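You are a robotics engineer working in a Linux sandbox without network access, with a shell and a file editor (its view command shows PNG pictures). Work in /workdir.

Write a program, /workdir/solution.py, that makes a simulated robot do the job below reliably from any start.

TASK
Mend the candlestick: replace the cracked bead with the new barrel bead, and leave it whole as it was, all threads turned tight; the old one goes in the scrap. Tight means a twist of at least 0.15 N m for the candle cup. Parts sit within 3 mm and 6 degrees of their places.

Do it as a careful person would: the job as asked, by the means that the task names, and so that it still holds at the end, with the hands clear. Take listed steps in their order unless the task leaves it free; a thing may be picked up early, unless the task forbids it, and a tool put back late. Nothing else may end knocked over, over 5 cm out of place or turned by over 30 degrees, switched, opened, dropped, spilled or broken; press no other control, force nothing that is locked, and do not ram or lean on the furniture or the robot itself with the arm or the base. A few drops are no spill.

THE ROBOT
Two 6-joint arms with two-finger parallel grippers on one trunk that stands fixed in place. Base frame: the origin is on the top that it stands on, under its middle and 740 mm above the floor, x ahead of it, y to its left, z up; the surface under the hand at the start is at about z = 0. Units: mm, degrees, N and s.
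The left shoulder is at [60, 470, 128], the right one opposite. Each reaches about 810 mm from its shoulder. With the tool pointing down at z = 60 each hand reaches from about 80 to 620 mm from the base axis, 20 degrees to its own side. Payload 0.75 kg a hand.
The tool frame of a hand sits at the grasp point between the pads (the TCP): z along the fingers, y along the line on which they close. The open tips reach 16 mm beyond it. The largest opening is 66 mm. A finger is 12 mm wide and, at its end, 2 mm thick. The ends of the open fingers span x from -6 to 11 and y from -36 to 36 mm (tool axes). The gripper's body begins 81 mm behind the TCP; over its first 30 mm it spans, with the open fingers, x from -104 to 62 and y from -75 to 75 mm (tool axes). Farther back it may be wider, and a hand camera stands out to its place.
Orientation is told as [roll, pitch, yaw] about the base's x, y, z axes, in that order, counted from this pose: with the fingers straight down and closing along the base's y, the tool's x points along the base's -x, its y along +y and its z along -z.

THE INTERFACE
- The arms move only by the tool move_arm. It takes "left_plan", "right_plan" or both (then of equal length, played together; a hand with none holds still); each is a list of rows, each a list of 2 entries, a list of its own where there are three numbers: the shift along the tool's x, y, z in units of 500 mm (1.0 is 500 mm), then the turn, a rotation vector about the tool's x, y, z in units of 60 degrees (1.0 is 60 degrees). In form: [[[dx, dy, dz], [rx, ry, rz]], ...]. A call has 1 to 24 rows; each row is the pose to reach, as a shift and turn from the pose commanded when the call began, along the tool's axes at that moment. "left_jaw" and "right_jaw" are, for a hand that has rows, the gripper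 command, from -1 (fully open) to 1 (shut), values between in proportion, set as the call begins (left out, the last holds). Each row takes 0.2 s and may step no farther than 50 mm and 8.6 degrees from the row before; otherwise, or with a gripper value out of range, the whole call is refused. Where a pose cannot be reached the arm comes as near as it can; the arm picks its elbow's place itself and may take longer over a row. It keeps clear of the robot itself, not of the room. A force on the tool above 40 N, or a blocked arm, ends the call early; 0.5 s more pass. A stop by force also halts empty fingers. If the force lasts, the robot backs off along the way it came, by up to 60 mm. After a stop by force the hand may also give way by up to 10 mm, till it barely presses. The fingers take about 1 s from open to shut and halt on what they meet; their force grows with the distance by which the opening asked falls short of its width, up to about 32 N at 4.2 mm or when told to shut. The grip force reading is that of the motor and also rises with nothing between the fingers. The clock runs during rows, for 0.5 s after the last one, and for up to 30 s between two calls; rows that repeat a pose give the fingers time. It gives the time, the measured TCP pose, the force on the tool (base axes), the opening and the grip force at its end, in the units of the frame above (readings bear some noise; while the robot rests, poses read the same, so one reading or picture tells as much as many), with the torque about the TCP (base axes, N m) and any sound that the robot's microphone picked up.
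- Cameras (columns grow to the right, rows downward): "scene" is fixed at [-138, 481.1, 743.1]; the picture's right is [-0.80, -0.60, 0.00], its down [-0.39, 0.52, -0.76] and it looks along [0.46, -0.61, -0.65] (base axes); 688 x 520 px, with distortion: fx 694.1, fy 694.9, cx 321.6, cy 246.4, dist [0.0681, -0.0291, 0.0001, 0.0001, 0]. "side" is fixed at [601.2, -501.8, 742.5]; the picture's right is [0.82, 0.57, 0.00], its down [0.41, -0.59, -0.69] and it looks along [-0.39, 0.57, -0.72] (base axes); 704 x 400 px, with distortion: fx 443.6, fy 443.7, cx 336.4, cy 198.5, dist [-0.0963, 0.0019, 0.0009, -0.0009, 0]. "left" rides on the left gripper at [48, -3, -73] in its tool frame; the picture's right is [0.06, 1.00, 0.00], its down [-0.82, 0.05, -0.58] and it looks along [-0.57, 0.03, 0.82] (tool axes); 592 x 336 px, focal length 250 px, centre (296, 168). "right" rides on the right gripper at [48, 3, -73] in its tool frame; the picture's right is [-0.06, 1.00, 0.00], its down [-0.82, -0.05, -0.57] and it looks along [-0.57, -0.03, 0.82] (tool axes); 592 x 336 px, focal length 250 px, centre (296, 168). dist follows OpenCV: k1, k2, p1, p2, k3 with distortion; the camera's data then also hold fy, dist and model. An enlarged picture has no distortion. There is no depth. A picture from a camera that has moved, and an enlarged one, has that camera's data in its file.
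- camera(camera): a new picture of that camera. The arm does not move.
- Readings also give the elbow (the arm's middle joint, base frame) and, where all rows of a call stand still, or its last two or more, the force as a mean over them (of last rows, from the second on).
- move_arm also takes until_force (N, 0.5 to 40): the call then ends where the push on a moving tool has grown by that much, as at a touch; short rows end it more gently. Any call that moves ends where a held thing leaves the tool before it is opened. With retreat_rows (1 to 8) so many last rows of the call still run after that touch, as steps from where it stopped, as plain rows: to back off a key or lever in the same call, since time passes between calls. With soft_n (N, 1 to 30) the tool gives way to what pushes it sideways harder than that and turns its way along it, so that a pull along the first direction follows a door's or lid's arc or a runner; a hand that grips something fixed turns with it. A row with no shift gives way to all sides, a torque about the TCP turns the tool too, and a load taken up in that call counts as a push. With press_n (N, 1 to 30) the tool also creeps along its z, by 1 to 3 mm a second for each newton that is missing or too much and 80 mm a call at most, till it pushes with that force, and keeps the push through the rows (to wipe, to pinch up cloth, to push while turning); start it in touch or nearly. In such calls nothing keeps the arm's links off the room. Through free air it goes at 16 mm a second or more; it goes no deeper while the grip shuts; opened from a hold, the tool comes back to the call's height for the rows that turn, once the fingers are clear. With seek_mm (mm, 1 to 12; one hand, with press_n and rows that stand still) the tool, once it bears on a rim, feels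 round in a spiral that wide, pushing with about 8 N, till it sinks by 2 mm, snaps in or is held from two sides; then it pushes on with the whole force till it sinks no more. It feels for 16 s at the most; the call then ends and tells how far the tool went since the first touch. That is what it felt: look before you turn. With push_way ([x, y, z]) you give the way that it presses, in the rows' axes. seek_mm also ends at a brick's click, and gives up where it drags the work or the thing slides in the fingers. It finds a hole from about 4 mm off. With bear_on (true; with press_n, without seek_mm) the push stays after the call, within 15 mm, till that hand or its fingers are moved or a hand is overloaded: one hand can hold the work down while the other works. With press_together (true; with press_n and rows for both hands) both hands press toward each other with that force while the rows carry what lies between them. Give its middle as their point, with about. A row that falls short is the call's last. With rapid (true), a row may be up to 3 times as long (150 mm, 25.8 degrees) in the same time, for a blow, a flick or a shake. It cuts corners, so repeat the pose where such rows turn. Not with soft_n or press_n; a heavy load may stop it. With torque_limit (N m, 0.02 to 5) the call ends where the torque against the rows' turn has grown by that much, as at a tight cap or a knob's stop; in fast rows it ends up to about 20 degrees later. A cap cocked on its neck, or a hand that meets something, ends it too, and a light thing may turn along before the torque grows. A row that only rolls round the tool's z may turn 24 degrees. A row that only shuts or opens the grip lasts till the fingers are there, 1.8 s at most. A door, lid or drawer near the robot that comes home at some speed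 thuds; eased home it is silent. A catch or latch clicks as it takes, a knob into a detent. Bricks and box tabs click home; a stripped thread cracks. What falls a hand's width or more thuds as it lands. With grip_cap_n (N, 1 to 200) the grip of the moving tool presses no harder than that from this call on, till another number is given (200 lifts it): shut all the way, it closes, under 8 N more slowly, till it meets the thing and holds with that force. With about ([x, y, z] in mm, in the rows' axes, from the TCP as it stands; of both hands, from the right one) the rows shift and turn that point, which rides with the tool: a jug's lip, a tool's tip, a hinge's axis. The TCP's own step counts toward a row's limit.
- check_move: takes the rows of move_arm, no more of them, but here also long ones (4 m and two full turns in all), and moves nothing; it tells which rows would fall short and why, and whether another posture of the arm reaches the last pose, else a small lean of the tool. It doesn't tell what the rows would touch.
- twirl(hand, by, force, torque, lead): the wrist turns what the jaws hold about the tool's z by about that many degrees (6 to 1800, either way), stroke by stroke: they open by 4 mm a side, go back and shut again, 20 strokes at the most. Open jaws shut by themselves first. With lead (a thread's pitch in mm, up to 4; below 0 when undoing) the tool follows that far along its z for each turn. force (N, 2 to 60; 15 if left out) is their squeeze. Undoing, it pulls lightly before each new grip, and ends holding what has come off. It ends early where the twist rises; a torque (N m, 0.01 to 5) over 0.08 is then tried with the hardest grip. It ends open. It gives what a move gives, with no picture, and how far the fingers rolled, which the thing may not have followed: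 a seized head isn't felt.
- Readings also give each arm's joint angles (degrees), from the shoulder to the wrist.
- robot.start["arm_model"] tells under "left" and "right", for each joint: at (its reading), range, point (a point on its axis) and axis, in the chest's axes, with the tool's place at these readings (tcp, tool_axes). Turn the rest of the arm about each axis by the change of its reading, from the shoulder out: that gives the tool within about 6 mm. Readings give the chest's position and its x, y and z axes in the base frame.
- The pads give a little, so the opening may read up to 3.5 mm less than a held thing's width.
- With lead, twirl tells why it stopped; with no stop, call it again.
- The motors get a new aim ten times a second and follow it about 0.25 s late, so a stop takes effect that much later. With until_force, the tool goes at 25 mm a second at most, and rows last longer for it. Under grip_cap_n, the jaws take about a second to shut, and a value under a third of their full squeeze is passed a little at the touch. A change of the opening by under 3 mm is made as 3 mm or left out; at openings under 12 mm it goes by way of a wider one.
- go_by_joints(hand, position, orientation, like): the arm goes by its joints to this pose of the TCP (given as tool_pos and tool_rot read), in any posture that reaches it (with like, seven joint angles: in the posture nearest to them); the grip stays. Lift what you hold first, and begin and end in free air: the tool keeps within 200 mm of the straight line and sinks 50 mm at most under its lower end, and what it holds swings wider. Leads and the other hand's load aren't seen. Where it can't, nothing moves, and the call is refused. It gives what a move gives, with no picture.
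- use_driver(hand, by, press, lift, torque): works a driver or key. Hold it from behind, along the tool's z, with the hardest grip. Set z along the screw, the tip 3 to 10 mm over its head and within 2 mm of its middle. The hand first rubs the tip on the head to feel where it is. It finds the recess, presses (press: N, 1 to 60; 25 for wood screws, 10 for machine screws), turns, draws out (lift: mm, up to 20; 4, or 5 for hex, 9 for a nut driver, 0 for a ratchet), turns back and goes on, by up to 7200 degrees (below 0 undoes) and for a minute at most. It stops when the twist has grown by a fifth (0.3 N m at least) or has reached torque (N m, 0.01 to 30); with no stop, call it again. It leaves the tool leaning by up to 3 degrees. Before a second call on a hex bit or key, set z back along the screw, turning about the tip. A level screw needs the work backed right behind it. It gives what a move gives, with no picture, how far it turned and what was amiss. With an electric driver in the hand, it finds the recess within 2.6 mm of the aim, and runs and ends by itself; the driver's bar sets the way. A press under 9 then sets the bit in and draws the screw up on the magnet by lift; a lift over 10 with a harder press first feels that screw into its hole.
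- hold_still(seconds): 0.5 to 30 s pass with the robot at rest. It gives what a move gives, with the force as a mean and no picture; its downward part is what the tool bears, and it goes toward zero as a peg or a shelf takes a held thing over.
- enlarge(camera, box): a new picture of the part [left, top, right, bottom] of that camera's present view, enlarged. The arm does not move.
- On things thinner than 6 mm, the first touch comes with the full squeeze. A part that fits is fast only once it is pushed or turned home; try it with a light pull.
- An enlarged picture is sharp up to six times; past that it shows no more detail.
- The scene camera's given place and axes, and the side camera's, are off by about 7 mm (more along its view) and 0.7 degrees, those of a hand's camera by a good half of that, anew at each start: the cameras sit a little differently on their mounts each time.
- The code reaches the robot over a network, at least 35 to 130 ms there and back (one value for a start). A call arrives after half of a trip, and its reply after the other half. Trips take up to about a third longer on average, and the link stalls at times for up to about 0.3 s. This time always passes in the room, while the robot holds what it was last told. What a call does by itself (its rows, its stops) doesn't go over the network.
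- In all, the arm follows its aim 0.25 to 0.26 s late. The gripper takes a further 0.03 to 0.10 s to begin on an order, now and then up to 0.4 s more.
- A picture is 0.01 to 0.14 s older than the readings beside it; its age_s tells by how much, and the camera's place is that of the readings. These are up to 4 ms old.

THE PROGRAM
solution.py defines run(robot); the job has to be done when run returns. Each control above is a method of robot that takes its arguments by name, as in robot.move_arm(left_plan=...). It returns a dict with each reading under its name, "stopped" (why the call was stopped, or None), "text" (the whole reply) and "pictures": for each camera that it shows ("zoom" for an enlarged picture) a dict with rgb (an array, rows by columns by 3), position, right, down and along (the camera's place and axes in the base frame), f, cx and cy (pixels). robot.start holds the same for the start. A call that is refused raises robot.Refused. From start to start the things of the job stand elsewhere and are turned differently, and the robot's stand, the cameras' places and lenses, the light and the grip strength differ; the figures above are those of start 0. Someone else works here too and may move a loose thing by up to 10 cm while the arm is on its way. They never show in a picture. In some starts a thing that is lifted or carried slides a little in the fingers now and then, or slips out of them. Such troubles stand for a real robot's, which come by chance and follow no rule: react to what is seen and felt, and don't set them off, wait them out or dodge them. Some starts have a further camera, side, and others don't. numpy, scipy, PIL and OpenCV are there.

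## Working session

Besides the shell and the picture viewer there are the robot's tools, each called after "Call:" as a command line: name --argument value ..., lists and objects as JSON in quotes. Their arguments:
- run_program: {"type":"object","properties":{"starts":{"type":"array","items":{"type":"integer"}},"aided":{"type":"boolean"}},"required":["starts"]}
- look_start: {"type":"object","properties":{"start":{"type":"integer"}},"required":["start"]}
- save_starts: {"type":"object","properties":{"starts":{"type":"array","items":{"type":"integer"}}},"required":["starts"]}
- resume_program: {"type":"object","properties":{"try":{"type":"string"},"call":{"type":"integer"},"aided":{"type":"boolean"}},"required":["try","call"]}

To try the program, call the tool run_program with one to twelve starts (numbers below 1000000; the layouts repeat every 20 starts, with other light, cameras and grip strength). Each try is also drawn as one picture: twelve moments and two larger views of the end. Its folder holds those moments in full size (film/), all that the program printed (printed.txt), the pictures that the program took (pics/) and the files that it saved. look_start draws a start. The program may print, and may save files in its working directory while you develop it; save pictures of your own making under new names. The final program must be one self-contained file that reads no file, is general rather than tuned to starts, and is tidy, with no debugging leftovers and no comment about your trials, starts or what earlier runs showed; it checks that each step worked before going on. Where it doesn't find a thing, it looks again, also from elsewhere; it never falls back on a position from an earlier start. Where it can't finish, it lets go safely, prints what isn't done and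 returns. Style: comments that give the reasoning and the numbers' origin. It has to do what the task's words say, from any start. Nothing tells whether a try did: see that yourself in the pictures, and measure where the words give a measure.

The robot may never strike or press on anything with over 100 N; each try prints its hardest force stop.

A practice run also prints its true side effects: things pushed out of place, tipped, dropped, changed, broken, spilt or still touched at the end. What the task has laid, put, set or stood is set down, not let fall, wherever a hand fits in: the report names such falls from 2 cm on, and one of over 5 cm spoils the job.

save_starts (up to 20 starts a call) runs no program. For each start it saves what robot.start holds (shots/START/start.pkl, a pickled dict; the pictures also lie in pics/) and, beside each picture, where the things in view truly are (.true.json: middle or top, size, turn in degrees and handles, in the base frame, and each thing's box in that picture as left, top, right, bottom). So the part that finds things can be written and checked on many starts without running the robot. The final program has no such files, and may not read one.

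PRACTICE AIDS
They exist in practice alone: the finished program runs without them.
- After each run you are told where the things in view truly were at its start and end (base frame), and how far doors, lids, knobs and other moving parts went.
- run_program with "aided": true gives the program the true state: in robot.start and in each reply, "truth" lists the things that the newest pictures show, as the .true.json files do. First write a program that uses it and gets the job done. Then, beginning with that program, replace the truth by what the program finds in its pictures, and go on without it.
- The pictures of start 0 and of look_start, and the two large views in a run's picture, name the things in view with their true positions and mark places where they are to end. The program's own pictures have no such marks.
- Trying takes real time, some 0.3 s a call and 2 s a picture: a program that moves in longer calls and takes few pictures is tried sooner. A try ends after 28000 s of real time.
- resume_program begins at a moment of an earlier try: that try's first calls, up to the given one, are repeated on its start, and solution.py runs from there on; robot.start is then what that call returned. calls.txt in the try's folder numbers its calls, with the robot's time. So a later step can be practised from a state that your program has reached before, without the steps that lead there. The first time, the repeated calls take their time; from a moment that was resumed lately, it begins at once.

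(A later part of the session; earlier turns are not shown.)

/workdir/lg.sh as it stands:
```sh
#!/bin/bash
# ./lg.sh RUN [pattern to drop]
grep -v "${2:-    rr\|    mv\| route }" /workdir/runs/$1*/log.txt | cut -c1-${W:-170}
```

```bash
cd /workdir && wc -l src/*.py && cat src/d_bench.py
```

```text
   286 src/a_geom.py
   379 src/b_vision.py
    90 src/b_wplan.py
   293 src/c_arm.py
   422 src/d_bench.py
   105 src/dev.py
   711 src/e_job.py
    55 src/exp.py
  2341 total


# ---------------------------------------------------------------- the bench

ROD_TOP = 176.0
PAD_MIDDLE = 2.5                   # tool x midway across the fingertips, which span -6 to 11 mm
BOARD_TOP, TRAY_FLOOR = 6.0, 4.0
HOVER = 42.0                       # how far back along the fingers a hand looks before it takes a part


class Part(Body):
    """A part that goes on the rod, and how a hand holds it."""

    def __init__(self, belief, name, shape, seat, grip_height, grip_depth, leans):
        super().__init__(belief, name, [(shape, 0)])
        self.seat, self.grip_height, self.leans, self.width = seat, grip_height, leans, 2 * self.radius
        self.grip_point = np.array([PAD_MIDDLE, 0, grip_depth])
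        self.colour = self.pieces[0].colour
        self.hover = HOVER if leans[0] else 25
        self.reversible = shape not in ('pan', 'cup')
        self.bore_length = 5.0 if shape == 'pan' else self.height      # the pan is a dish with a thin floor

    def tumbled(self):
        return self.holder is None and angle(self.axis(), UP) > 8


class Bench:
    """Both arms, the cameras and what stands on the table: looking at it and moving among it."""

    def __init__(self, robot):
        self.robot, self.belief = robot, Belief()
        self.left, self.right = self.arms = [Arm(robot, self.belief, name) for name in ('left', 'right')]
        self.left.other, self.right.other = self.right, self.left
        self.fixed = [FixedCamera(self.belief, name) for name in ('scene', 'side') if name in robot.start['pictures']]
        self.frames = {camera: balanced(robot.start['pictures'][camera.name], camera)
                       for camera in self.fixed + self.arms}
        # What lies under the cracked bead stays on the rod and counts as the stick.
        self.stick = Body(self.belief, 'candlestick', [('foot', 0), ('rod', 0), ('green', 30), ('spacer', 62)])
        # Seats are heights on the stick. Each grip keeps the fingertips a millimetre
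        # or more above whatever the part rests on. The barrel sits so low that the
        # hand must lean, or the rod's tip would meet its body.
        self.cup = Part(self.belief, 'candle cup', 'cup', 168, 32, 0, [0, 15, 25, 33, 40])
        self.upper_parts = [Part(self.belief, 'drip pan', 'pan', 163, 9.5, 10.5, [15, 25, 33, 40]),
                            Part(self.belief, 'purple bead', 'purple', 143, 10, 9, [15, 25, 33, 40]),
                            Part(self.belief, 'orange bead', 'orange', 116, 13.5, 6, [15, 25, 33, 40]),
                            Part(self.belief, 'spacer', 'spacer', 104, 6.5, 12, [15, 25, 33, 40])]
        self.old_bead, self.new_bead = (Part(self.belief, name, 'barrel', 74, 15, 7.5, [29, 36, 43])
                                        for name in ('cracked bead', 'new bead'))
        self.cup.grip_point[0] = 0     # on the wrist's axis, so that rolling turns it in place
        self.parts = [self.cup, *self.upper_parts, self.old_bead, self.new_bead]
        self.board, self.tray = Rectangle('board', (240, 200), BOARD_TOP, 1), Rectangle('scrap tray', (110, 90), 22, 2)
        self.room, self.free_to, self.surveyed = None, np.inf, False
        for arm in self.arms:
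            arm.rest = arm.posture(np.array([190, 300 * arm.side, 280.0]), hand_axes(-30 * arm.side, 5))

    def bodies(self):
        return [body for body in [self.stick] + self.parts if body.known]

    def riders(self, holder):
        return [body for body in self.bodies() if body.holder is holder]

    def ground(self, point):
        """The height of what a thing at this place rests on."""
        for rectangle, z in ((self.tray, TRAY_FLOOR), (self.board, BOARD_TOP)):
            if rectangle.middle is not None and rectangle.beyond(point) < 0:
                return z
        return 0.0

    def among_ours(self, place):
        """Whether a place is short of the leaflet, and most of the table round it was bare or the job's own."""
        ours = (self.room > 0) & (norm((PLAN - place)[..., :2]) < 40)
        return place[0] < self.free_to + 50 and ours.sum() > 0.6 * np.pi * (40 / CELL) ** 2

    # -- looking

    def picture(self, camera, points=None, margin=10):
        """A picture, enlarged to some points and a margin in mm if they are given."""
        if points is None:
            picture = self.robot.camera(camera=camera.name)['pictures'][camera.name]
        else:
            frame = self.frames[camera].refresh()
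            uv, pad = frame.pixel(points), 4 + margin * frame.f / max(frame.depth(points).mean(), 50)
            low = np.clip(uv.min(0) - pad, 0, frame.size - 40)
            high = np.clip(uv.max(0) + pad, low + 40, frame.size)
            picture = self.robot.enlarge(camera=camera.name, box=[int(v) for v in (*low, *high)])['pictures']['zoom']
        view = View(picture, camera)
        if camera in self.arms:
            camera.read_view(view)
        return view.refresh()

    def close_ups(self, wanted, cameras, margin=10):
        points = np.vstack([body.cloud() for owner in wanted for body in [owner] + self.riders(owner)])
        return [self.picture(camera, points, margin) for camera in cameras]

    def fit(self, views, wanted, **limits):
        return fit(self.belief, views, wanted, self.bodies(), self.arms, **limits)

    def look(self, wanted, cameras, margin=10, least=0.35):
        """Measures bodies where they are expected, then allowing for a shift. Tells whether they were there."""
        views = self.close_ups(wanted, cameras, margin)
        if self.fit(views, wanted, least=least):
            return True
        for body in wanted:
            if body.holder in self.arms:
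                body.unsettle([4, 0.3, 4], 2)
            elif body.holder is None:
                body.unsettle([6, 6, 0])
        return bool(self.fit(views, wanted, least=max(least, 0.45)))

    def viewpoint(self, arm, target, turn, lean, distance, gap=25):
        """A posture from which a hand's camera sees a point, as near to the wished one as reach allows."""
        bearing = heading(target - arm.shoulder)
        for more_lean, more_distance, share in ((0, 0, 1), (10, 0, 1), (10, 30, 0.7), (20, 40, 0.6), (-10, 0, 1),
                                                (25, 80, 0.4), (10, 120, 0.3), (30, 140, 0), (-20, -40, 0.5)):
            tool = hand_axes(bearing + turn * share, min(lean + more_lean, 42))
            q = arm.posture(target - tool @ (arm.lens_axes[:, 2] * (distance + more_distance) + arm.lens), tool)
            if q is not None and self.clearance(arm, q, self.obstacles(arm), FULL_OPENING) > gap:
                return q
        return None

    # -- keeping clear

    def obstacles(self, arm, without=()):
        """Points on all that an arm must keep clear of, the other arm and the robot's three feet included."""
        without = [arm, *self.riders(arm), *without]
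        clouds = [body.cloud() for body in self.bodies() if body not in without and body.holder not in without]
        clouds += [np.r_[foot[:2], z] + 55 * RING[::5]
                   for foot in ((0, 0), self.left.shoulder, self.right.shoulder) for z in (30, 70)]
        if arm.other not in without:
            tcp, tool, pivots, _ = arm.other.true_chain(arm.other.q)
            clouds.append(tcp + hand_corners(FULL_OPENING) @ tool.T)
            links = np.linspace([pivots[2], pivots[4]], [pivots[4], tcp], 7)
            clouds.append((links[:, :, None] + 35 * RING[::10]).reshape(-1, 3))
        if self.tray.middle is not None:
            clouds.append(self.tray.rim())
        return np.vstack(clouds)

    def front(self):
        """The x up to which the table is known to be free: just past the job's own things."""
        clouds = [rectangle.rim() for rectangle in (self.board, self.tray) if rectangle.middle is not None]
        clouds += [body.cloud() for body in self.bodies() if body.holder is None]
        return np.vstack(clouds)[:, 0].max() + 15 if self.board.middle is not None else np.inf

    def clearance(self, arm, q, obstacles, opening, at_work=False):
        """The least gap (mm) between an arm in a posture, with what it holds, and all else.

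        At work, the fingertips and what they hold are meant to be down on the table.
        """
        tcp, tool, pivots, _ = arm.true_chain(q)
        corners = tcp + hand_corners(opening) @ tool.T
        near = obstacles[norm(obstacles - tcp) < 330]
        forearm = np.linspace(pivots[2], pivots[4], 9)
        # The leaflet stands somewhere past the front, and leans away by 20 degrees or more.
        gaps = [hand_distance((near - tcp) @ tool, opening), norm(obstacles[::3, None] - forearm).ravel() - 40,
                self.free_to + 0.35 * corners[:, 2] - corners[:, 0], corners[:-4 if at_work else None, 2] - BOARD_TOP]
        at, axes = arm.pose()
        for body in [] if at_work else self.riders(arm):
            base, frame = body.pose()
            base, frame = tcp + tool @ axes.T @ (base - at), tool @ axes.T @ frame
            local = (near - base) @ frame
            gaps.append(np.max([norm(local[:, :2]) - body.radius, -local[:, 2], local[:, 2] - body.height], 0))
            gaps.append((base + body.skin @ frame.T)[:, 2] - BOARD_TOP)
        return np.concatenate(gaps).min()

    def travel(self, arm, goal):
        """Takes an arm to a posture by the simplest route that keeps 20 mm clear of things, or nearly."""
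        if abs(goal - arm.q).max() < 1.5 * DEG:
            return
        obstacles, opening = self.obstacles(arm), max(arm.opening, (1 - arm.jaw) * FULL_OPENING / 2)
        ends = [(arm.true_chain(q)[0], self.clearance(arm, q, obstacles, opening)) for q in (arm.q, goal)]

        def moved(q, by):
            tcp, tool = arm.true_chain(q)[:2]
            q, miss = arm.readings_for(tcp + by, tool, q)
            return q if miss < 0.5 and arm.easy(q) else None

        def raised(q, rise):
            return moved(q, rise * unit(UP - arm.true_chain(q)[1][:, 2]))

        def spare(route):
            gaps = []
            for a, b in zip([arm.q] + route, route):
                count = int(max(norm(arm.chain(a)[0] - arm.chain(b)[0]) / 15, abs(a - b).max() / (4 * DEG))) + 2
                for q in np.linspace(a, b, count)[1:]:
                    # Close to either end, the gap that the end itself has will do.
                    tcp = arm.true_chain(q)[0]
                    need = min(20, *(gap - 2 + 0.2 * norm(tcp - end) for end, gap in ends))
                    gaps.append(self.clearance(arm, q, obstacles, opening) - need)
            return min(gaps)

        def routes():
            yield []
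            # The higher end first steps out level, towards the lower one.
            (high, top), (_, low) = sorted(zip((arm.q, goal), (tcp for tcp, _ in ends)), key=lambda end: -end[1][2])
            for share in (0.4, 0.7, 1):
                yield [moved(high, share * (low - top) * [1, 1, 0])]
            for rise in (40, 90, 160, 240):
                a, b = raised(arm.q, rise), raised(goal, rise)
                yield from ([b], [a], [a, b])
            for rise in (0, 40, 90):
                yield [raised(arm.q, rise), arm.rest, raised(goal, rise)]

        best = -12, None
        for route in routes():
            if all(q is not None for q in route):
                best = max(best, (spare(route + [goal]), route), key=lambda option: option[0])
                if best[0] >= 0:
                    break
        if best[1] is None:
            raise Setback('no clear way for the %s arm' % arm.name)
        note('route', arm.name, len(best[1]), round(best[0], 1), [int(gap) for _, gap in ends])
        arm.swing(best[1] + [goal])

    def rest(self, arm):
        self.travel(arm, arm.rest)

    def stand_back(self):
        """Sends the empty hands to rest, and tells which they are. If one is barred, the other goes first."""
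        hands = [arm for arm in (self.right, self.left) if not self.riders(arm)]
        try:
            for arm in hands[::-1]:
                self.rest(arm)
        except Setback:
            for arm in hands:
                self.rest(arm)
        return hands

    def make_room(self, arm, point):
        """Sends the other arm away if it is near where this one is to work."""
        if norm((arm.other.pose()[0] - point)[:2]) < 330:
            self.rest(arm.other)

    def look_down_on(self, arm, place):
        """Sets a hand where its camera sees a place on the table from above, if it reaches."""
        q = self.viewpoint(arm, place, 0, 0, 330, 60)
        if q is not None:
            self.travel(arm, q)

    def watch_rod(self):
        """Sets the left hand where its camera sees the rod from the side."""
        q = self.viewpoint(self.left, self.stick.at(135), 0, 36, 310)
        if q is not None and abs(q - self.left.q).max() > 4 * DEG:
            self.travel(self.left, q)
            self.left.relax()

    # -- finding things

    def overviews(self):
        """Yields pictures from all cameras; each time the hands look from somewhere else."""
        for x, y, turn in ((None,) * 3, (200, 130, 25), (150, 400, -35), (330, 250, 50)):
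            for arm in self.stand_back():
                q = x and arm.posture(np.array([x, y * arm.side, 300.0]), hand_axes(-turn * arm.side, 0))
                if q is not None:
                    self.travel(arm, q)
            yield [self.picture(camera) for camera in self.fixed + self.arms]

    def find_stick(self, views):
        """Looks for the green bead, and tries whether the whole stick stands there."""
        for view in views:
            for place in blobs(view, 'green', 46, 20)[:4]:
                if 100 < place[0] < 560 and abs(place[1]) < 420:
                    self.stick.put(place * [1, 1, 0], [20, 20, 0.01], 0.02)
                    if self.fit(self.close_ups([self.stick], [view.camera], 35), [self.stick], least=0.45):
                        return True
        return False

    def stands_at(self, part, place, view, views):
        """Tries whether a part stands upright where a picture shows its colour."""
        part.put(place * [1, 1, 0] + self.ground(place) * UP, [10, 10, 0.05], 0.02)
        if not self.fit(self.close_ups([part], [view.camera], 25), [part], least=0.55):
            return False
        # Out there it may be a picture on the leaflet, which a second camera would see elsewhere.
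        seconds = [other.camera for other in views if other is not view and other.refresh().shows(part.at(), 20)]
        return place[0] < self.free_to + 20 or any(self.fit(self.close_ups([part], [camera]), [part], least=0.55)
                                                   for camera in seconds)

    def lies_at(self, part, place):
        """Looks at a place from the room and then from above, and tries whether a lost part lies there."""
        others = [body for body in self.bodies() if body is not part]
        part.put(place * [1, 1, 0] + self.ground(place) * UP, 1, 1)

        def close_ups(cameras):
            cameras = [camera for camera in cameras if self.frames[camera].refresh().shows(place, 12)]
            return [view for view in self.close_ups([part], cameras, 25) if in_sight(view, part, others)]

        hands = self.stand_back()
        views = close_ups(self.fixed)
        for arm in hands:
            self.look_down_on(arm, place)
        near = close_ups(hands)
        return bool(near) and self.fit_any_way(part, place, views + near)

    def fit_best(self, views, part, starts, least, bonus=lambda: 0):
        """Fits a part from several starts (the arguments of its put), and keeps the fit that scores best."""
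        before, fits = (self.belief.x, self.belief.cov, part.axes), []
        for start in starts:
            self.belief.x, self.belief.cov = before[0].copy(), before[1].copy()
            part.put(*start)
            share = self.fit(views, [part], least=least)
            if share:
                note('way', share, float(bonus()), part.at(), angle(part.axis(), UP), heading(part.axis()))
                fits.append((share + bonus(), self.belief.x, self.belief.cov, part.axes))
        self.belief.x, self.belief.cov, part.axes = max(fits, key=lambda found: found[0])[1:] if fits else before
        return bool(fits)

    def fit_any_way(self, part, place, views):
        """Tries each way that a part may rest at a place. Tells whether one of them fits.

        The right part meets about 0.9 of its outline, and some other thing under 0.7. The barrel meets
        less, as the board is bluish too and its glaze mirrors the tray. A bead's outline is nearly round,
        and the pan's is much the same from both faces, so the way is also judged by where the bore shows.
        """
        least = 0.7 if part.colour != 'blue' else 0.4 if self.tray.beyond(place) < 0 else 0.55

        def resting(axes, doubt):
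            base = (place - axes[:, 2] * part.height / 2) * [1, 1, 0]
            return base + (self.ground(place) - (part.skin @ axes[2]).min()) * UP, [8, 8, 3], doubt, axes

        def bonus():
            return 0.4 * bore_marks(views, part, part.axis()[None])[0]

        ways = [(0, 0), (180, 0)] + [(tilt, azimuth) for tilt in (90, 50) for azimuth in range(0, 360, 30)]
        starts = [resting(tipped(*way), 15) for way in ways if not (part.reversible and way >= (90, 180))]
        if not self.fit_best(views, part, starts, least, bonus):
            return False
        if part.reversible:
            ways = np.array([tipped(tilt, azimuth) for tilt in range(0, 91, 3) for azimuth in range(0, 360, 4)])
            ways = [part.pose()[1], ways[bore_marks(views, part, ways[:, :, 2]).argmax()]]
            place = part.at(part.height / 2)
            self.fit_best(views, part, [resting(axes, 1.5) for axes in ways], least, bonus)
            if part.axis()[2] < 0:
                part.axes = part.axes * [1, -1, -1]
        if angle(part.axis(), UP) < 12 and abs(part.lowest() - self.ground(part.at())) < 3:
            part.stand_at(self.ground(part.at()))
        note('lies', part.name, part.at(part.height / 2), angle(part.axis(), UP), heading(part.axis()))
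        # A fit that floats or sinks into the table has matched some other thing.
        return -5 < part.lowest() < self.ground(part.at()) + 7

    def find_part(self, part, views):
        """Looks for a part by its colour, and tries the places that no other thing explains.

        At first it stands upright. One that was lost may lie any way, likely near where it was last
        seen, and not among other people's things, some of which look much like it.
        """
        others, last = [body for body in self.bodies() if body is not part], part.at()
        seen = [(place, view) for view in views
                for place in blobs(view, part.colour, part.height / 2, part.radius, others)[:6]
                if min(norm(place - arm.shoulder) for arm in self.arms) < 700]
        if self.surveyed:
            places = []
            for place in sorted((place for place, _ in seen), key=lambda place: norm(place - last) // 60) + [last]:
                if self.among_ours(place) and all(norm((place - tried)[:2]) > 12 for tried in places):
                    places.append(place * [1, 1, 0] + (self.ground(place) + part.height / 2) * UP)
            found = any(self.lies_at(part, place) for place in places[:8])
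        else:
            found = any(self.stands_at(part, place, view, views) for place, view in seen)
        if not found:
            part.put(last, 1, 1)
            part.known = False
        return found

    def find(self, thing):
        for views in self.overviews():
            if thing in (self.board, self.tray):
                found = thing.find(views)
            else:
                found = self.find_stick(views) if thing is self.stick else self.find_part(thing, views[::-1])
            if found:
                return
        raise Trouble('the %s was not found' % thing.name)

    def calibrate(self, arm, viewpoints):
        """Learns an arm's errors by viewing the stick from several sides, and its camera's from the fingertips."""
        fingers = False
        for turn, lean, distance in viewpoints:
            q = self.viewpoint(arm, self.stick.at(110), turn, lean, distance)
            if q is None:
                continue
            self.travel(arm, q)
            if not fingers:
                tcp, tool = arm.pose()
                tips = tcp + np.array([[5, 40, 5], [5, -40, 5]]) @ tool.T
                fingers = fit_fingers(self.belief, self.picture(arm, tips, 18))
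            doubt = np.sqrt(self.belief.cov[arm.offsets[4], arm.offsets[4]]) / DEG
            if not self.look([self.stick], [arm], 12 + 12 * doubt):
                self.find(self.stick)
        self.rest(arm)

    def calibrate_fixed(self):
        """Learns the fixed cameras' errors on the stick; one by one, as an arm may be in the way of either."""
        for view in self.close_ups([self.stick], self.fixed, 35):
            self.fit([view], [self.stick], least=0.45)

    def survey(self):
        """Finds the stick, learns the arms' errors on it, and then finds the board, the tray and the new bead."""
        for arm in self.arms:
            arm.anchor()
        self.stick.put(np.zeros(3), 1, 1)
        for part in self.parts[:-1]:
            part.put(part.seat * UP, 0.2, 0.2, holder=self.stick)
        if not self.find_stick([self.frames[camera] for camera in self.fixed]):
            self.find(self.stick)
        self.rest(self.left)
        self.calibrate_fixed()
        self.calibrate(self.right, ((0, 0, 300), (-60, 5, 270), (-30, 35, 220), (30, 35, 220), (60, 5, 270)))
        self.calibrate(self.left, ((0, 10, 320), (50, 10, 280), (-40, 30, 260)))
        views = next(self.overviews())
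        self.calibrate_fixed()
        ours = np.max([plan_view(view, 0)[0] for view in views], 0) > 0.5
        for rectangle in (self.board, self.tray):
            if not rectangle.find(views):
                self.find(rectangle)
        self.free_to = self.front()
        if not self.find_part(self.new_bead, views[::-1]):
            self.find(self.new_bead)
        # All that is neither bare table nor the job's own belongs to someone else. The map tells how far that is.
        for body in (self.stick, self.new_bead):
            ours |= norm((PLAN - body.at())[..., :2]) < body.radius + 25
        for rectangle in (self.board, self.tray):
            ours |= rectangle.beyond(PLAN) < 15
        self.room = cv2.distanceTransform(np.pad(ours, 1).astype(np.uint8), cv2.DIST_L2, 3)[1:-1, 1:-1] * CELL
        self.free_to, self.surveyed = self.front(), True
```

```bash
cd /workdir && ./lg.sh 051_start122 | grep -v '^\[[0-9 ]*\]   fit \[\] ' | tail -70; ls runs/051_start122/fits | tail -5; ls runs/051_start122/fits | wc -l; cat ev.py; cat t30.py
```

```text
[200 322] tray 191 1
[202 325] down cracked bead [-0.5 -0.2 -3.0]
[205 329]   fit [57] r ok 77/126 s8  bead [315.9  52.3   4.0] 0.0
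[205 329] ===== put on the new bead
[205 329] INJECT candle cup -35 -40
[208 339]   fit [58] r ok 130/130 s6 e cup [ 372.4 -287.7    6.0] 0.0
[210 343] reached candle cup [ 0.3  0.6 -0.6]
[213 346]   fit [59] r ok 93/93 s0 e cup [ 372.0 -287.3   37.8] 1.0
[213 346] held candle cup [-4.9 -0.1  9.2] 32.17
[216 357] drop candle cup 14.80 81.96
[220 361] truth []
[227 368] blocked [('scene', array([167.0, 183.0])), ('side', array([214.0, 245.0])), ('right', array([ 86.0, 100.0])), ('left', array([ 5.0, 13.0]))]
[227 368]   fit [60, 61, 62] ssr ok 464/526 s13 stick [ 305.2 -141.2   -0.0] 0.0
[236 373]   fit [63, 64, 65, 66] ssrl ok 393/415 s14 p pan [ 375.2 -371.0    5.7] 1.0
[236 373] way 0.95 0.39 [ 375.2 -371.0    5.7] 1.03 142.73
[236 373]   fit [67, 68, 69, 70] ssrl ok 384/415 s16 p pan [ 375.1 -370.9   24.6] 179.0
[236 373] way 0.93 0.00 [ 375.1 -370.9   24.6] 179.04 -5.99
[236 373]   fit [71, 72, 73, 74] ssrl ok 389/413 s54 p pan [ 374.9 -370.5    6.2] 0.6
[236 373] way 0.94 0.39 [ 374.9 -370.5    6.2] 0.65 175.78
[236 373]   fit [75, 76, 77, 78] ssrl ok 392/415 s55 p pan [ 374.9 -370.8    6.0] 1.3
[236 373] way 0.94 0.38 [ 374.9 -370.8    6.0] 1.29 127.49
[236 373]   fit [79, 80, 81, 82] ssrl ok 392/414 s56 p pan [ 375.0 -370.8    6.1] 0.5
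[236 373] way 0.95 0.39 [ 375.0 -370.8    6.1] 0.48 146.46
[236 373]   fit [83, 84, 85, 86] ssrl ok 394/416 s53 p pan [ 375.0 -370.9    6.0] 0.9
[236 373] way 0.95 0.39 [ 375.0 -370.9    6.0] 0.90 136.62
[236 373]   fit [87, 88, 89, 90] ssrl ok 394/415 s53 p pan [ 375.1 -370.9    6.0] 1.0
[236 373] way 0.95 0.39 [ 375.1 -370.9    6.0] 0.99 122.87
[236 373]   fit [91, 92, 93, 94] ssrl ok 394/414 s52 p pan [ 375.1 -370.7    6.1] 0.8
[236 373] way 0.95 0.39 [ 375.1 -370.7    6.1] 0.83 158.66
[236 373]   fit [95, 96, 97, 98] ssrl ok 394/415 s53 p pan [ 375.0 -370.7    6.1] 0.8
[236 373] way 0.95 0.39 [ 375.0 -370.7    6.1] 0.78 178.10
[236 373] lies drip pan [ 375.0 -370.7   13.0] 0.00 0.00
[247 389]   fit [99, 100, 101, 102] ssrl BAD 42/91 s122 e cup [ 381.3 -358.6  -12.0] 8.0
[247 389] blocked [('scene', array([20.0, 35.0])), ('side', array([0.0, 0.0])), ('right', array([22.0, 26.0])), ('left', array([22.0, 30.0]))]
[247 389] blocked [('scene', array([37.0, 50.0])), ('side', array([9.0, 9.0])), ('right', array([3.0, 7.0])), ('left', array([25.0, 36.0]))]
[255 413]   fit [103, 104, 105, 106] ssrl BAD 131/283 s210 e cup [163.4 -76.6 -15.3] 19.9
[263 444]   fit [107, 108, 109, 110] ssrl BAD 139/303 s164 e cup [164.5 -74.0 -15.0] 17.9
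[279 483]   fit [111, 112, 113, 114] ssrl BAD 70/112 s120 e cup [ 377.6 -358.2  -10.6] 10.7
[287 507]   fit [115, 116, 117, 118] ssrl BAD 131/280 s160 e cup [171.0 -80.7  -9.7] 32.0
[303 552]   fit [119, 120, 121, 122] ssrl BAD 37/269 s57 e cup [ 374.2 -340.0    1.9] 11.5
[311 574]   fit [123, 124, 125, 126] ssrl BAD 140/288 s232 e cup [170.8 -84.1 -10.1] 37.2
[327 613]   fit [127, 128, 129, 130] ssrl BAD 67/103 s125 e cup [ 377.8 -358.1  -10.6] 11.4
[335 637]   fit [131, 132, 133, 134] ssrl BAD 129/254 s187 e cup [166.9 -81.1 -15.1] 27.0
[343 670]   fit [135, 136, 137, 138] ssrl BAD 137/292 s155 e cup [169.4 -81.8  -9.9] 32.3
[343 670] GIVING UP Traceback (most recent call last):
  File "solution.py", line 2176, in run
    job.work()
    ~~~~~~~~^^
  File "solution.py", line 2134, in work
    note('step', self, name)
    ~~~~^^^^^^^^^^^^^^^^^^^^
  File "solution.py", line 2219, in note
    if DEV.get('at',{}).get(a[1]): globals()[DEV['at'][a[1]].pop(0)](a[0])
                                   ~~~~~~~~~~~~~~~~~~~~~~~~~~~~~~~~~^^^^^^
  File "solution.py", line 2335, in inject
    try: lay(job,part,turn,50)
         ~~~^^^^^^^^^^^^^^^^^^
  File "solution.py", line 2299, in lay
    part.known=False; job.take_stock()
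                      ~~~~~~~~~~~~~~^^
  File "solution.py", line 2054, in take_stock
    self.find_lost(part)
    ~~~~~~~~~~~~~~^^^^^^
  File "solution.py", line 2070, in find_lost
    self.find(part)
    ~~~~~~~~~^^^^^^
  File "solution.py", line 1418, in find
    raise Trouble('the %s was not found' % thing.name)
<run_path>.Trouble: the candle cup was not found

119.pkl
123.pkl
127.pkl
131.pkl
135.pkl
69
# offline re-fit of dumped fits: python3 ev.py [-o] [-p name] globs...
import sys,os,glob,collections
os.environ['OFFLINE']='1'
import numpy as np
def load():
    src=''.join(open(f).read() for f in sorted(glob.glob('/workdir/src/[a-e]_*.py'))+['/workdir/src/dev.py'])
    G={'__name__':'sol'}; exec(compile(src,'all.py','exec'),G); return G
G=load()
def get(f):
    s,views,wanted,o,truth=G['_U'](open(f,'rb')).load()
    for v in views: v.rgb=v.rgb.astype(np.float32)
    for b in [s.stick]+s.parts:
        if b is s.stick: shapes=[('foot',0),('rod',0),('green',30),('spacer',62)]
        else: shapes=[({'candle cup':'cup','drip pan':'pan','purple bead':'purple','orange bead':'orange','spacer':'spacer'}.get(b.name,'barrel'),0)]
        b.pieces=[G['Piece'](c,p,h) for sh,h in shapes for c,p in G['SHAPES'][sh]]
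    G['DEV']['truth']=truth
    return s,views,wanted,o
def one(f,save=False):
    s,views,wanted,o=get(f); rec={}
    def note(kind,*a):
        if kind=='fit':
            rec['met']={b.name:m.copy() for b,m in a[5].items()}; rec['sur']=a[6]; rec['good']=a[4]
            rec['e']=[G['terr'](b) for b in wanted]
            if save:
                for k,v in enumerate(views):
                    v.refresh(); im=np.clip(v.rgb[:,:,::-1],0,255).astype(np.uint8).copy()
                    for _,pc,p,n in G['outlines'](v,a[2],a[3]):
                        r=G['find_edges'](v,p,n,pc.colour,1.2); off,good=r[:2]; px=v.f/v.depth(p)
                        for q,g,oo,pp in zip(v.pixel(p),good,off,px): G['cv2'].circle(im,(int(q[0]),int(q[1])),1,(0,255,0) if g and abs(oo)<max(.6*pp,1) else (0,200,255) if g else (255,0,255),-1)
                    G['cv2'].imwrite('/workdir/v/e_%s_%s_%d.png'%(f.split('/')[1][:3]+f.split('/')[1][9:],f[-7:-4],k),im)
    G['note']=note
    s.fit(views,wanted,**o); rec['cams']=''.join(v.camera.name[0] for v in views); rec['f']=f
    rec['hold']={b.name:('hand' if b.holder in s.arms else 'rod' if b.holder is s.stick else 'free') for b in wanted}
    return rec
if __name__=='__main__':
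    a=sys.argv[1:]; save='-o' in a; a=[x for x in a if x!='-o']
    files=[f for g in a for f in sorted(glob.glob(g))]
    from multiprocessing import Pool
    recs=[one(f,True) for f in files] if save else Pool(2).map(one,files)
    by=collections.defaultdict(list)
    for r in recs:
        for n,m in r['met'].items(): by[n,r['hold'][n]].append((m[0]/max(m[1],20),r['f'].split('/')[1][:3]+r['f'].split('/')[1][9:].replace('t','_')+':'+r['f'][-7:-4]+r['cams']))
        if save: print(r['f'],r['good'],{k:tuple(int(x) for x in v) for k,v in r['met'].items()},'s%.0f'%r['sur'],r['e'])
    if not save:
        for k in sorted(by):
            v=sorted(by[k]); print('%-13s%-5s n%3d med %.2f '%(*k,len(v),np.median([x for x,_ in v])),' '.join('%.2f@%s'%x for x in v[:4]))
import ev,sys,numpy as np
G=ev.G
for f in sys.argv[1:]:
    s,views,w,o=ev.get(f); x0=s.belief.x.copy(); sd=np.sqrt(np.diag(s.belief.cov)); rec={}
    def note(k,*a):
        if k=='fit': rec.update(x=s.belief.x.copy(),met=a[5],sur=a[6])
    G['note']=note
    o['surprise_limit']=1e9; s.fit(views,w,**o)
    names={}
    for a in s.arms:
        for k in 'offsets bending stand mount remainder'.split():
            for i,j in enumerate(getattr(a,k)): names[j]='%s.%s%d'%(a.name[0],k[:3],i)
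    for c in s.fixed+[s.stick]+s.parts:
        for i,j in enumerate(c.slots): names[j]='%s%d'%(c.name[:5],i)
    z=(rec['x']-x0)/sd
    print(f[5:],'s%.0f'%rec['sur'],[tuple(m.astype(int).tolist()) for m in rec['met'].values()],' '.join('%s:%.1f'%(names[j],z[j]) for j in np.argsort(-abs(z))[:9]))
    for v in views:
        s2,v2,w2,o2=ev.get(f); s=s2; s.fit([v2[views.index(v)]],w2,surprise_limit=1e9); print('     ',v.camera.name,'s%.0f'%rec['sur'],[tuple(m.astype(int).tolist()) for m in rec['met'].values()])
```

```bash
cd /workdir && cat src/e_job.py | sed -n 1,380p
```

```text
# ---------------------------------------------------------------- the job

JAW_ROOM = 20.0        # the jaws come to a part opened this much wider than it is
# Degrees from an arm's own bearing at which a hand may come to a thing, the handiest first.
HANDY_TURNS = [0, 20, -20, 40, -40, 60, -60]
ALL_TURNS = HANDY_TURNS + [turn for turn in sorted(range(-160, 161, 10), key=abs) if turn not in HANDY_TURNS]
SPARE_LEANS = [20, 12, 6, 0, -6, -12]  # for a part that stands too close to others for its usual grips
# For standing a tumbled part up. Past 46 degrees forward or 36 back, the hand's body would meet the table.
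TUMBLED_LEANS = [46, -36, 38, -28, 28, -18, 15, -5]
# Degrees off the side that stands it up, for when that side is barred; across its axis is surest, then end to end.
SKEWS = [0, 180] + [side + way * off for off in (20, 35, 90, 70, 52) for side in (0, 180) for way in (1, -1)]
THREAD_LENGTH = 4.0    # the cup rises by this much, 1 mm a turn, before it comes free
WRIST_STROKE = 160.0   # the wrist rolls this far either way; its stops are at 175 degrees
# (squeeze in N, mm aimed too deep). A light grip lets the running cup find its own axis, where a hard
# one would rock the stick. It slips at 0.2 N m, so the seat takes the full grip, and a press of some
# 10 N that keeps the foot from turning along.
RUNNING, SEATED = (16.0, 5.0), (FULL_GRIP, 12.0)
# At the seat the twist grows by 0.03 N m in a step of 12 degrees. When five readings average this
# much, the last is 0.25 N m: over the 0.15 asked for by several times the mean's scatter of 0.02.
TWIST_STEP, TIGHT = 12.0, 0.19


class Job(Bench):

    def __init__(self, robot):
        super().__init__(robot)
        self.screwed_on, self.at_top, self.checked, self.shaken = True, False, False, False
        self.rise = self.lean = self.stroke = 0.0

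    # -- planning

    def grip_pose(self, part, base, azimuth, lean):
        """The hand's pose for taking a part; the fingertips stay above its underside."""
        tool = hand_axes(azimuth, lean)
        point, floor = base + part.grip_height * UP, base[2]
        if part.tumbled():
            askew = abs(part.axis() @ tool[:, 1]) > 0.3
            point = base + (part.height / 2 if askew else part.grip_height) * part.axis()
            floor = max(part.lowest(), self.ground(base))
        return clear_of_floor(point - tool @ part.grip_point, tool, floor)

    def opening_for(self, part, tool):
        """How wide the jaws come to a part."""
        span = np.ptp(part.cloud() @ tool[:, 1]) if part.tumbled() else part.width
        return min(span + JAW_ROOM, FULL_OPENING)

    def turns_for(self, arm, part, lean, skew):
        """The sides from which a hand may take a part, in degrees from the arm's bearing.

        On a tumbled one the jaws close across its axis and the fingers point to its foot, so that raising
        them stands it up; or they come from some degrees off that side.
        """
        if not part.tumbled():
            return ALL_TURNS
        turn = heading(part.axis()) + 180 * (lean > 0) + skew - heading(part.at() - arm.shoulder)
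        return [turn] + ALL_TURNS * int(abs(part.axis()[2]) > 0.9)

    def pose_for(self, arm, part, base, azimuth):
        """The hand's pose at which the part that it holds stands upright at a place.

        If the hand's body would then come within 12 mm of the table, the part is left leaning.
        """
        tcp, tool = arm.pose()
        turn = turn_between(part.axis(), UP)
        if self.awry(arm, part):
            x, _, z = part.axis() @ tool
            cloud, body = part.cloud() - tcp, hand_corners(part.width)[:-4]
            for lean in np.linspace(np.arctan2(-x, -z) / DEG, 0, 60):
                axes = hand_axes(azimuth, lean)
                if (body @ axes[2]).min() > (cloud @ tool @ axes[2]).min() + 12:
                    break
            turn = axes @ tool.T
            return base - turn @ (part.at() - tcp) * [1, 1, 0] - (cloud @ turn[2]).min() * UP, axes
        turn = rotation(UP * DEG * (azimuth - heading(np.cross(turn @ tool[:, 1], UP)))) @ turn
        return base + turn @ (tcp - part.at()), turn @ tool

    def awry(self, arm, part):
        """Whether a hand holds a part so far askew that it would have to lean past its range to stand it upright."""
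        x, _, z = part.axis() @ arm.pose()[1]
        return not -36 < np.arctan2(-x, -z) / DEG < 49

    def room_at(self, arm, part, tcp, tool, obstacles, rise, elbow, least):
        """The least gap of a hand at a grip, above it and behind it; -1 if one of these is out of reach."""
        gap, opening = np.inf, self.opening_for(part, tool)
        for point in (tcp, tcp + rise * UP, tcp - part.hover * tool[:, 2]):
            q = arm.posture(point, tool, elbow)
            gap = min(gap, -1 if q is None else self.clearance(arm, q, obstacles, opening, at_work=True))
            if gap <= least:
                break
        return gap

    def approach(self, arm, part, base, lean, on_rod=False, turns=ALL_TURNS):
        """The azimuth from which a hand can take or leave a part at a place; None if there is none.

        With no lean given, the hand holds the part already.
        """
        obstacles = self.obstacles(arm, [part, arm.other] + [self.stick] * on_rod)
        # A grip never comes out quite as planned, so the plan leaves some reach and room to spare.
        spare = lean is not None
        rise, elbow = (ROD_TOP + 20 - base[2], 35) if on_rod else (35, 22)
        bearing, need, azimuth = heading(base - arm.shoulder), 2.5 + 1.5 * spare, None
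        for turn in turns:
            tcp, tool = (self.pose_for(arm, part, base, bearing + turn) if lean is None
                         else self.grip_pose(part, base, bearing + turn, lean))
            if on_rod and hand_distance((self.stick.at(ROD_TOP) - tcp) @ tool, part.width) < 7:
                continue
            gap = self.room_at(arm, part, tcp, tool, obstacles, rise, elbow + 6 * spare, need)
            if gap > need:
                need, azimuth = gap + 1, bearing + turn
            if azimuth is not None and need > (12 if turn in HANDY_TURNS else 8):
                break
        return azimuth

    def free_spots(self, body, gap):
        """Places on the board or the bare table where a body would stand this far from all else."""
        spots, room = PLAN[::3, ::3].reshape(-1, 3).copy(), self.room[::3, ::3].ravel()
        on_board = self.board.beyond(spots) < -body.radius - 14
        free = on_board | ((self.board.beyond(spots) > body.radius + 14) & (room > body.radius + 8))
        free &= (self.tray.beyond(spots) > body.radius + gap) & (spots[:, 0] > 150) & (spots[:, 0] < self.free_to - 50)
        for other in self.bodies():
            if other is not body and other.holder is None:
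                apart = body.radius + other.radius + gap * (2 if other is self.stick else 1)
                free &= norm((spots - other.at())[:, :2]) > apart
        spots[on_board, 2] = BOARD_TOP
        return spots[free]

    def spot_for(self, part, hands):
        """The handiest free place that each of some (arm, lean) can work at."""
        spots = self.free_spots(part, 36)
        # The arms follow best some 400 mm from their shoulders, and the board is there to hold parts.
        cost = np.mean([(norm((spots - arm.shoulder)[:, :2]) - 400) ** 2 for arm, _ in hands], 0) / 100
        cost += (0.3 + 0.5 * (len(hands) - 1)) * norm(spots - self.stick.at()) - 150 * (spots[:, 2] > 0)
        for spot in spots[np.argsort(cost)[:200:2]]:
            if all(self.approach(arm, part, spot, lean, turns=HANDY_TURNS) is not None for arm, lean in hands):
                return spot
        return None

    def hands_at(self, part, place, on_rod):
        """Yields each (arm, lean) that can take or leave a part at a place. Only the right arm works at the rod."""
        for leans in (part.leans, [] if on_rod else [lean for lean in SPARE_LEANS if lean not in part.leans]):
            for arm in [self.right] if on_rod else [self.right, self.left]:
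                for lean in leans:
                    if self.approach(arm, part, place, lean, on_rod) is not None:
                        yield arm, lean

    def plan(self, part, goal):
        """The arm, its lean and the place for a part's next trip; no place if it goes on the rod."""
        to_rod, takers = goal is self.stick, []
        end = self.stick.at(part.seat) if to_rod else self.tray.middle + TRAY_FLOOR * UP
        for arm, lean in ([(part.holder, None)] if part.holder in self.arms
                          else self.hands_at(part, part.at(), part.holder is self.stick)):
            takers.append((arm, lean))
            if goal is self.board:
                place = self.spot_for(part, [(arm, lean)])
                if place is not None:
                    return arm, lean, place
                continue
            suits_rod = arm is self.right and (not self.awry(arm, part) if lean is None else lean in part.leans)
            if (suits_rod or not to_rod) and self.approach(arm, part, end, lean, to_rod) is not None:
                return arm, lean, (None if to_rod else end)
        # No one grip serves at both ends, so the part is first set down where a better one can be taken.
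        givers = [] if goal is self.board else list(self.hands_at(part, end, to_rod))
        for giver in givers[::2]:
            for taker in takers[::2]:
                place = self.spot_for(part, [taker, giver])
                if place is not None:
                    return *taker, place
        raise Trouble('no hand can bring the %s to the %s' % (part.name, goal.name))

    # -- handling

    def look_at_rod(self, parts):
        """Measures the stick and some parts from two sides; one side will do if the other fails."""
        self.stick.unsettle([0.4, 0.4, 0])
        return self.look([self.stick] + parts, self.arms) or self.look([self.stick] + parts, [self.right])

    def holds(self, arm, part):
        """The opening tells whether shut jaws have a part; the pads give up to 3.5 mm."""
        return arm.jaw == 1 and part.width - 7 < arm.opening < part.width + 2

    def shut_on(self, arm, part, squeeze=FULL_GRIP):
        arm.set_jaws(0, squeeze)
        if not self.holds(arm, part):
            raise Setback('the jaws did not close on the %s' % part.name)

    def take_hold(self, arm, part):
        self.shut_on(arm, part)
        part.hand_over(arm)
        self.belief.reset(part.slots[4:5], 0, [0.2])      # the jaws centre it between them
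        part.unsettle([0.3, 0, 0.3], 1)

    def hover_over(self, arm, part, lean, skew):
        """Looks at a part from just behind the grip, again if it was well off. Gives the hand's azimuth."""
        on_rod = part.holder is self.stick
        for _ in range(4):
            expected = part.at()
            azimuth = self.approach(arm, part, expected, lean, on_rod, self.turns_for(arm, part, lean, skew))
            if azimuth is None:
                raise Setback('the %s is out of reach' % part.name)
            tcp, tool = self.grip_pose(part, expected, azimuth, lean)
            arm.open_to(self.opening_for(part, tool))
            self.travel(arm, self.posture(arm, tcp - part.hover * tool[:, 2], tool))
            part.unsettle([0.5, 0.5, 0.2 * on_rod])
            if on_rod:
                self.stick.unsettle([0.5, 0.5, 0])
            # On the table its whole outline is in view, so a fit that meets under half has caught a wrong edge.
            if not (self.look([self.stick, part], [arm]) if on_rod else self.look([part], [arm], least=0.5)):
                part.known = on_rod
                raise Setback('the %s is not where it was' % part.name)
            if norm(part.at() - expected) < 7:
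                break
        return azimuth

    def reach_for(self, arm, part, lean, skew=0):
        """Brings the open jaws round a part."""
        azimuth = self.hover_over(arm, part, lean, skew)
        tcp, tool = self.grip_pose(part, part.at(), azimuth, lean)
        arm.settle(tcp - 9 * tool[:, 2], tool, 1.6)
        arm.settle(tcp, tool, 1.3)
        note('reached', part.name, arm.pose()[0] - tcp)

    def lift(self, arm, part):
        """Raises a part straight up until it is seen to be clear of the rod, or of the table."""
        on_rod = self.offset_on_rod(part)[0] < 10
        height, azimuth = ROD_TOP + 20 if on_rod else 38, heading(np.cross(arm.pose()[1][:, 1], UP))
        for other in [] if on_rod else self.parts:
            # One that has fallen against another may have its rim under the other's.
            apart = (part.at() - other.at()) * [1, 1, 0]
            overlap = part.radius + other.radius + 3 - norm(apart)
            if other.known and other.holder is None and overlap > 0 and part.lowest() < self.ground(part.at()) + 5:
                arm.shift(overlap * unit(apart) + UP, step=3, free=False)
        for _ in range(3):
            if on_rod:
                arm.glide(*self.pose_for(arm, part, self.stick.at(height), azimuth), step=8, free=False)
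            elif part.lowest() < height:
                arm.shift((height - part.lowest()) * UP, step=8, free=False)
            self.check_held(arm, part)
            if part.lowest() > height - 7:
                return
        raise Setback('the %s does not come up' % part.name)

    def let_go(self, arm, part, holder):
        """Opens the jaws and draws the hand back along its fingers."""
        arm.set_jaws(max(part.width, arm.opening) + 16)
        part.hand_over(holder)
        part.unsettle(0.7, 1)
        if holder is None:
            part.stand_at(self.ground(part.at()))
        if part is not self.cup or holder is None:
            arm.shift(-HOVER * arm.pose()[1][:, 2], step=8)

    def check_held(self, arm, part):
        """Measures a part in the hand.

        If it is not as it was gripped, it has slid down the fingers, by anything up to their tips. To
        the hand's own camera that looks much like a swing, so all cameras that see it then take part.
        """
        if not self.holds(arm, part):
            raise Setback('the %s has left the hand' % part.name)
        part.unsettle([1, 0.05, 1], 1)
        if not self.fit(self.close_ups([part], [arm]), [part], surprise_limit=25):
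            base, axes = part.pose()
            cameras = [camera for camera in self.fixed + self.arms if self.frames[camera].refresh().shows(base, 12)]
            views = [view for view in self.close_ups([part], cameras, 25)
                     if view.camera is arm or in_sight(view, part, [body for body in self.bodies() if body is not part])]
            starts = [(base - slide * UP, [3, 0.3, 3], 2 * len(views), axes, arm) for slide in (0, 6, 12, 18)]
            if not self.fit_best(views, part, starts, 0.45):
                raise Setback('the %s is not seen in the hand' % part.name)
        note('held', part.name, self.belief.x[part.slots[3:]] - part.grip_point, angle(part.axis(), -arm.pose()[1][:, 2]))

    def set_down(self, arm, part, place):
        azimuth = self.approach(arm, part, place, None)
        if azimuth is None:
            raise Setback('no room to set the %s down' % part.name)
        self.travel(arm, self.posture(arm, *self.pose_for(arm, part, place + 32 * UP, azimuth)))
        self.check_held(arm, part)
        if self.tray.beyond(place) < 0 and not self.tray.lies_round(place, [self.picture(arm)]):
            raise Setback('the scrap tray is not where it was')
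        arm.glide(*self.pose_for(arm, part, place + 6 * UP, azimuth))
        # Aiming a little too deep makes sure that it touches; the soft arm then presses with 1 or 2 N.
        # The fingertips must not press, though, or they would drag the board along as they open.
        tcp, tool = self.pose_for(arm, part, place - 1.5 * UP, azimuth)
        arm.glide(*clear_of_floor(tcp, tool, place[2]), step=3, free=False)
        note('down', part.name, part.at() - place)
        # One that is let go leaning may settle either way, so it is then looked at from all sides.
        upright = angle(part.axis(), UP) < 8
        self.let_go(arm, part, None)
        part.known = upright and self.look([part], [arm])

    def posture(self, arm, tcp, tool):
        q = arm.posture(tcp, tool)
        if q is None:
            raise Setback('the %s arm cannot reach that far' % arm.name)
        return q

    def offset_on_rod(self, part):
        """How far a part's bore is off the rod, and its height on the stick."""
        offset = part.at() - self.stick.at()
        return norm(offset[:2]), offset[2]

    def put_on_rod(self, arm, part):
        seat = part.seat + THREAD_LENGTH * (part is self.cup)
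        azimuth = self.approach(arm, part, self.stick.at(seat), None, on_rod=True)
        if azimuth is None:
            raise Setback('the rod is out of reach')

        def pose(height):
            return self.pose_for(arm, part, self.stick.at(height), azimuth)

        self.travel(arm, self.posture(arm, *pose(ROD_TOP + 20)))
        self.watch_rod()
        entry = max(seat - 1.5, ROD_TOP - 9)
        for _ in range(5):
            part.unsettle([1, 0.05, 1], 1)
            if not self.look_at_rod([part]):
                raise Setback('the %s and the rod are not both seen' % part.name)
            # The bores' chamfers catch the rod's tip from about 2.5 mm off.
            arm.settle(*pose(ROD_TOP + 5), 0.8, tries=4)
            note('aimed', part.name, part.at() - self.stick.at())
            arm.glide(*pose(entry), step=3, free=False)
            part.unsettle([0.7, 0.05, 1], 1)
            seen = self.look_at_rod([part])
            off, height = self.offset_on_rod(part)
            note('entered', part.name, seen, part.at() - self.stick.at(), angle(part.axis(), UP))
            if seen and off < 3 and height < max(seat + 1.8, entry + 4):
                break
            arm.shift((ROD_TOP + 20 - height) * UP, step=6)
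        else:
            self.carry(part, self.board)
            part.known = False
            raise Setback('the %s would not go on the rod' % part.name)
        if entry > seat:
            if entry > seat + 12:
                arm.glide(*pose(seat + 6), step=7, free=False)
            arm.glide(*pose(seat - 1.5), step=3, free=False)
        note('seated', part.name, part.at() - self.stick.at(seat))
        self.let_go(arm, part, self.stick)
        part.put(self.stick.at(seat), [1, 1, 1.2], 1, holder=self.stick)
        seen = self.look_at_rod([part])
        off, height = self.offset_on_rod(part)
        note('left', part.name, seen, part.at() - self.stick.at(seat))
        if not seen or off > 3 or abs(height - seat) > 2:
            part.known = False
            raise Setback('the %s does not sit on its seat' % part.name)

    def pick_up(self, arm, part, lean):
        self.reach_for(arm, part, lean)
        self.take_hold(arm, part)
        self.lift(arm, part)

    def stand_up(self, part):
        """Takes a tumbled part with the hand leaning far one way, and sets it down leaning the other way."""
        half_way = angle(part.axis(), UP) / 2
        leans = sorted(TUMBLED_LEANS, key=lambda lean: abs(abs(lean - 5) - half_way))
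        for skew, lean, arm in itertools.product(SKEWS, leans, (self.right, self.left)):
            if self.approach(arm, part, part.at(), lean, turns=self.turns_for(arm, part, lean, skew)) is None:
                continue
            note('stand', part.name, arm.name, lean, skew)
            if skew == 0:
                self.make_room(arm, part.at())
                self.pick_up(arm, part, lean)
                return self.carry(part, self.board)
            place = self.spot_for(part, [(arm, lean)])
            if place is not None:
                return self.move_clear(arm, part, lean, skew, place)
        raise Trouble('the %s lies where no hand can take it' % part.name)

    def move_clear(self, arm, part, lean, skew, place):
        """Takes a tumbled part askew, only to lay it where there is room to take it properly.

        The jaws may swing it round as they close, so it is laid down by the fingertips' height and sought afresh.
        """
        tool = hand_axes(self.approach(arm, part, place, lean, turns=HANDY_TURNS), lean)
        for point in (part.at(), place):
            self.make_room(arm, point)
        self.reach_for(arm, part, lean, skew)
        tcp = place + (arm.pose()[0][2] - part.lowest() - 1) * UP
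        arm.set_jaws(0)
```

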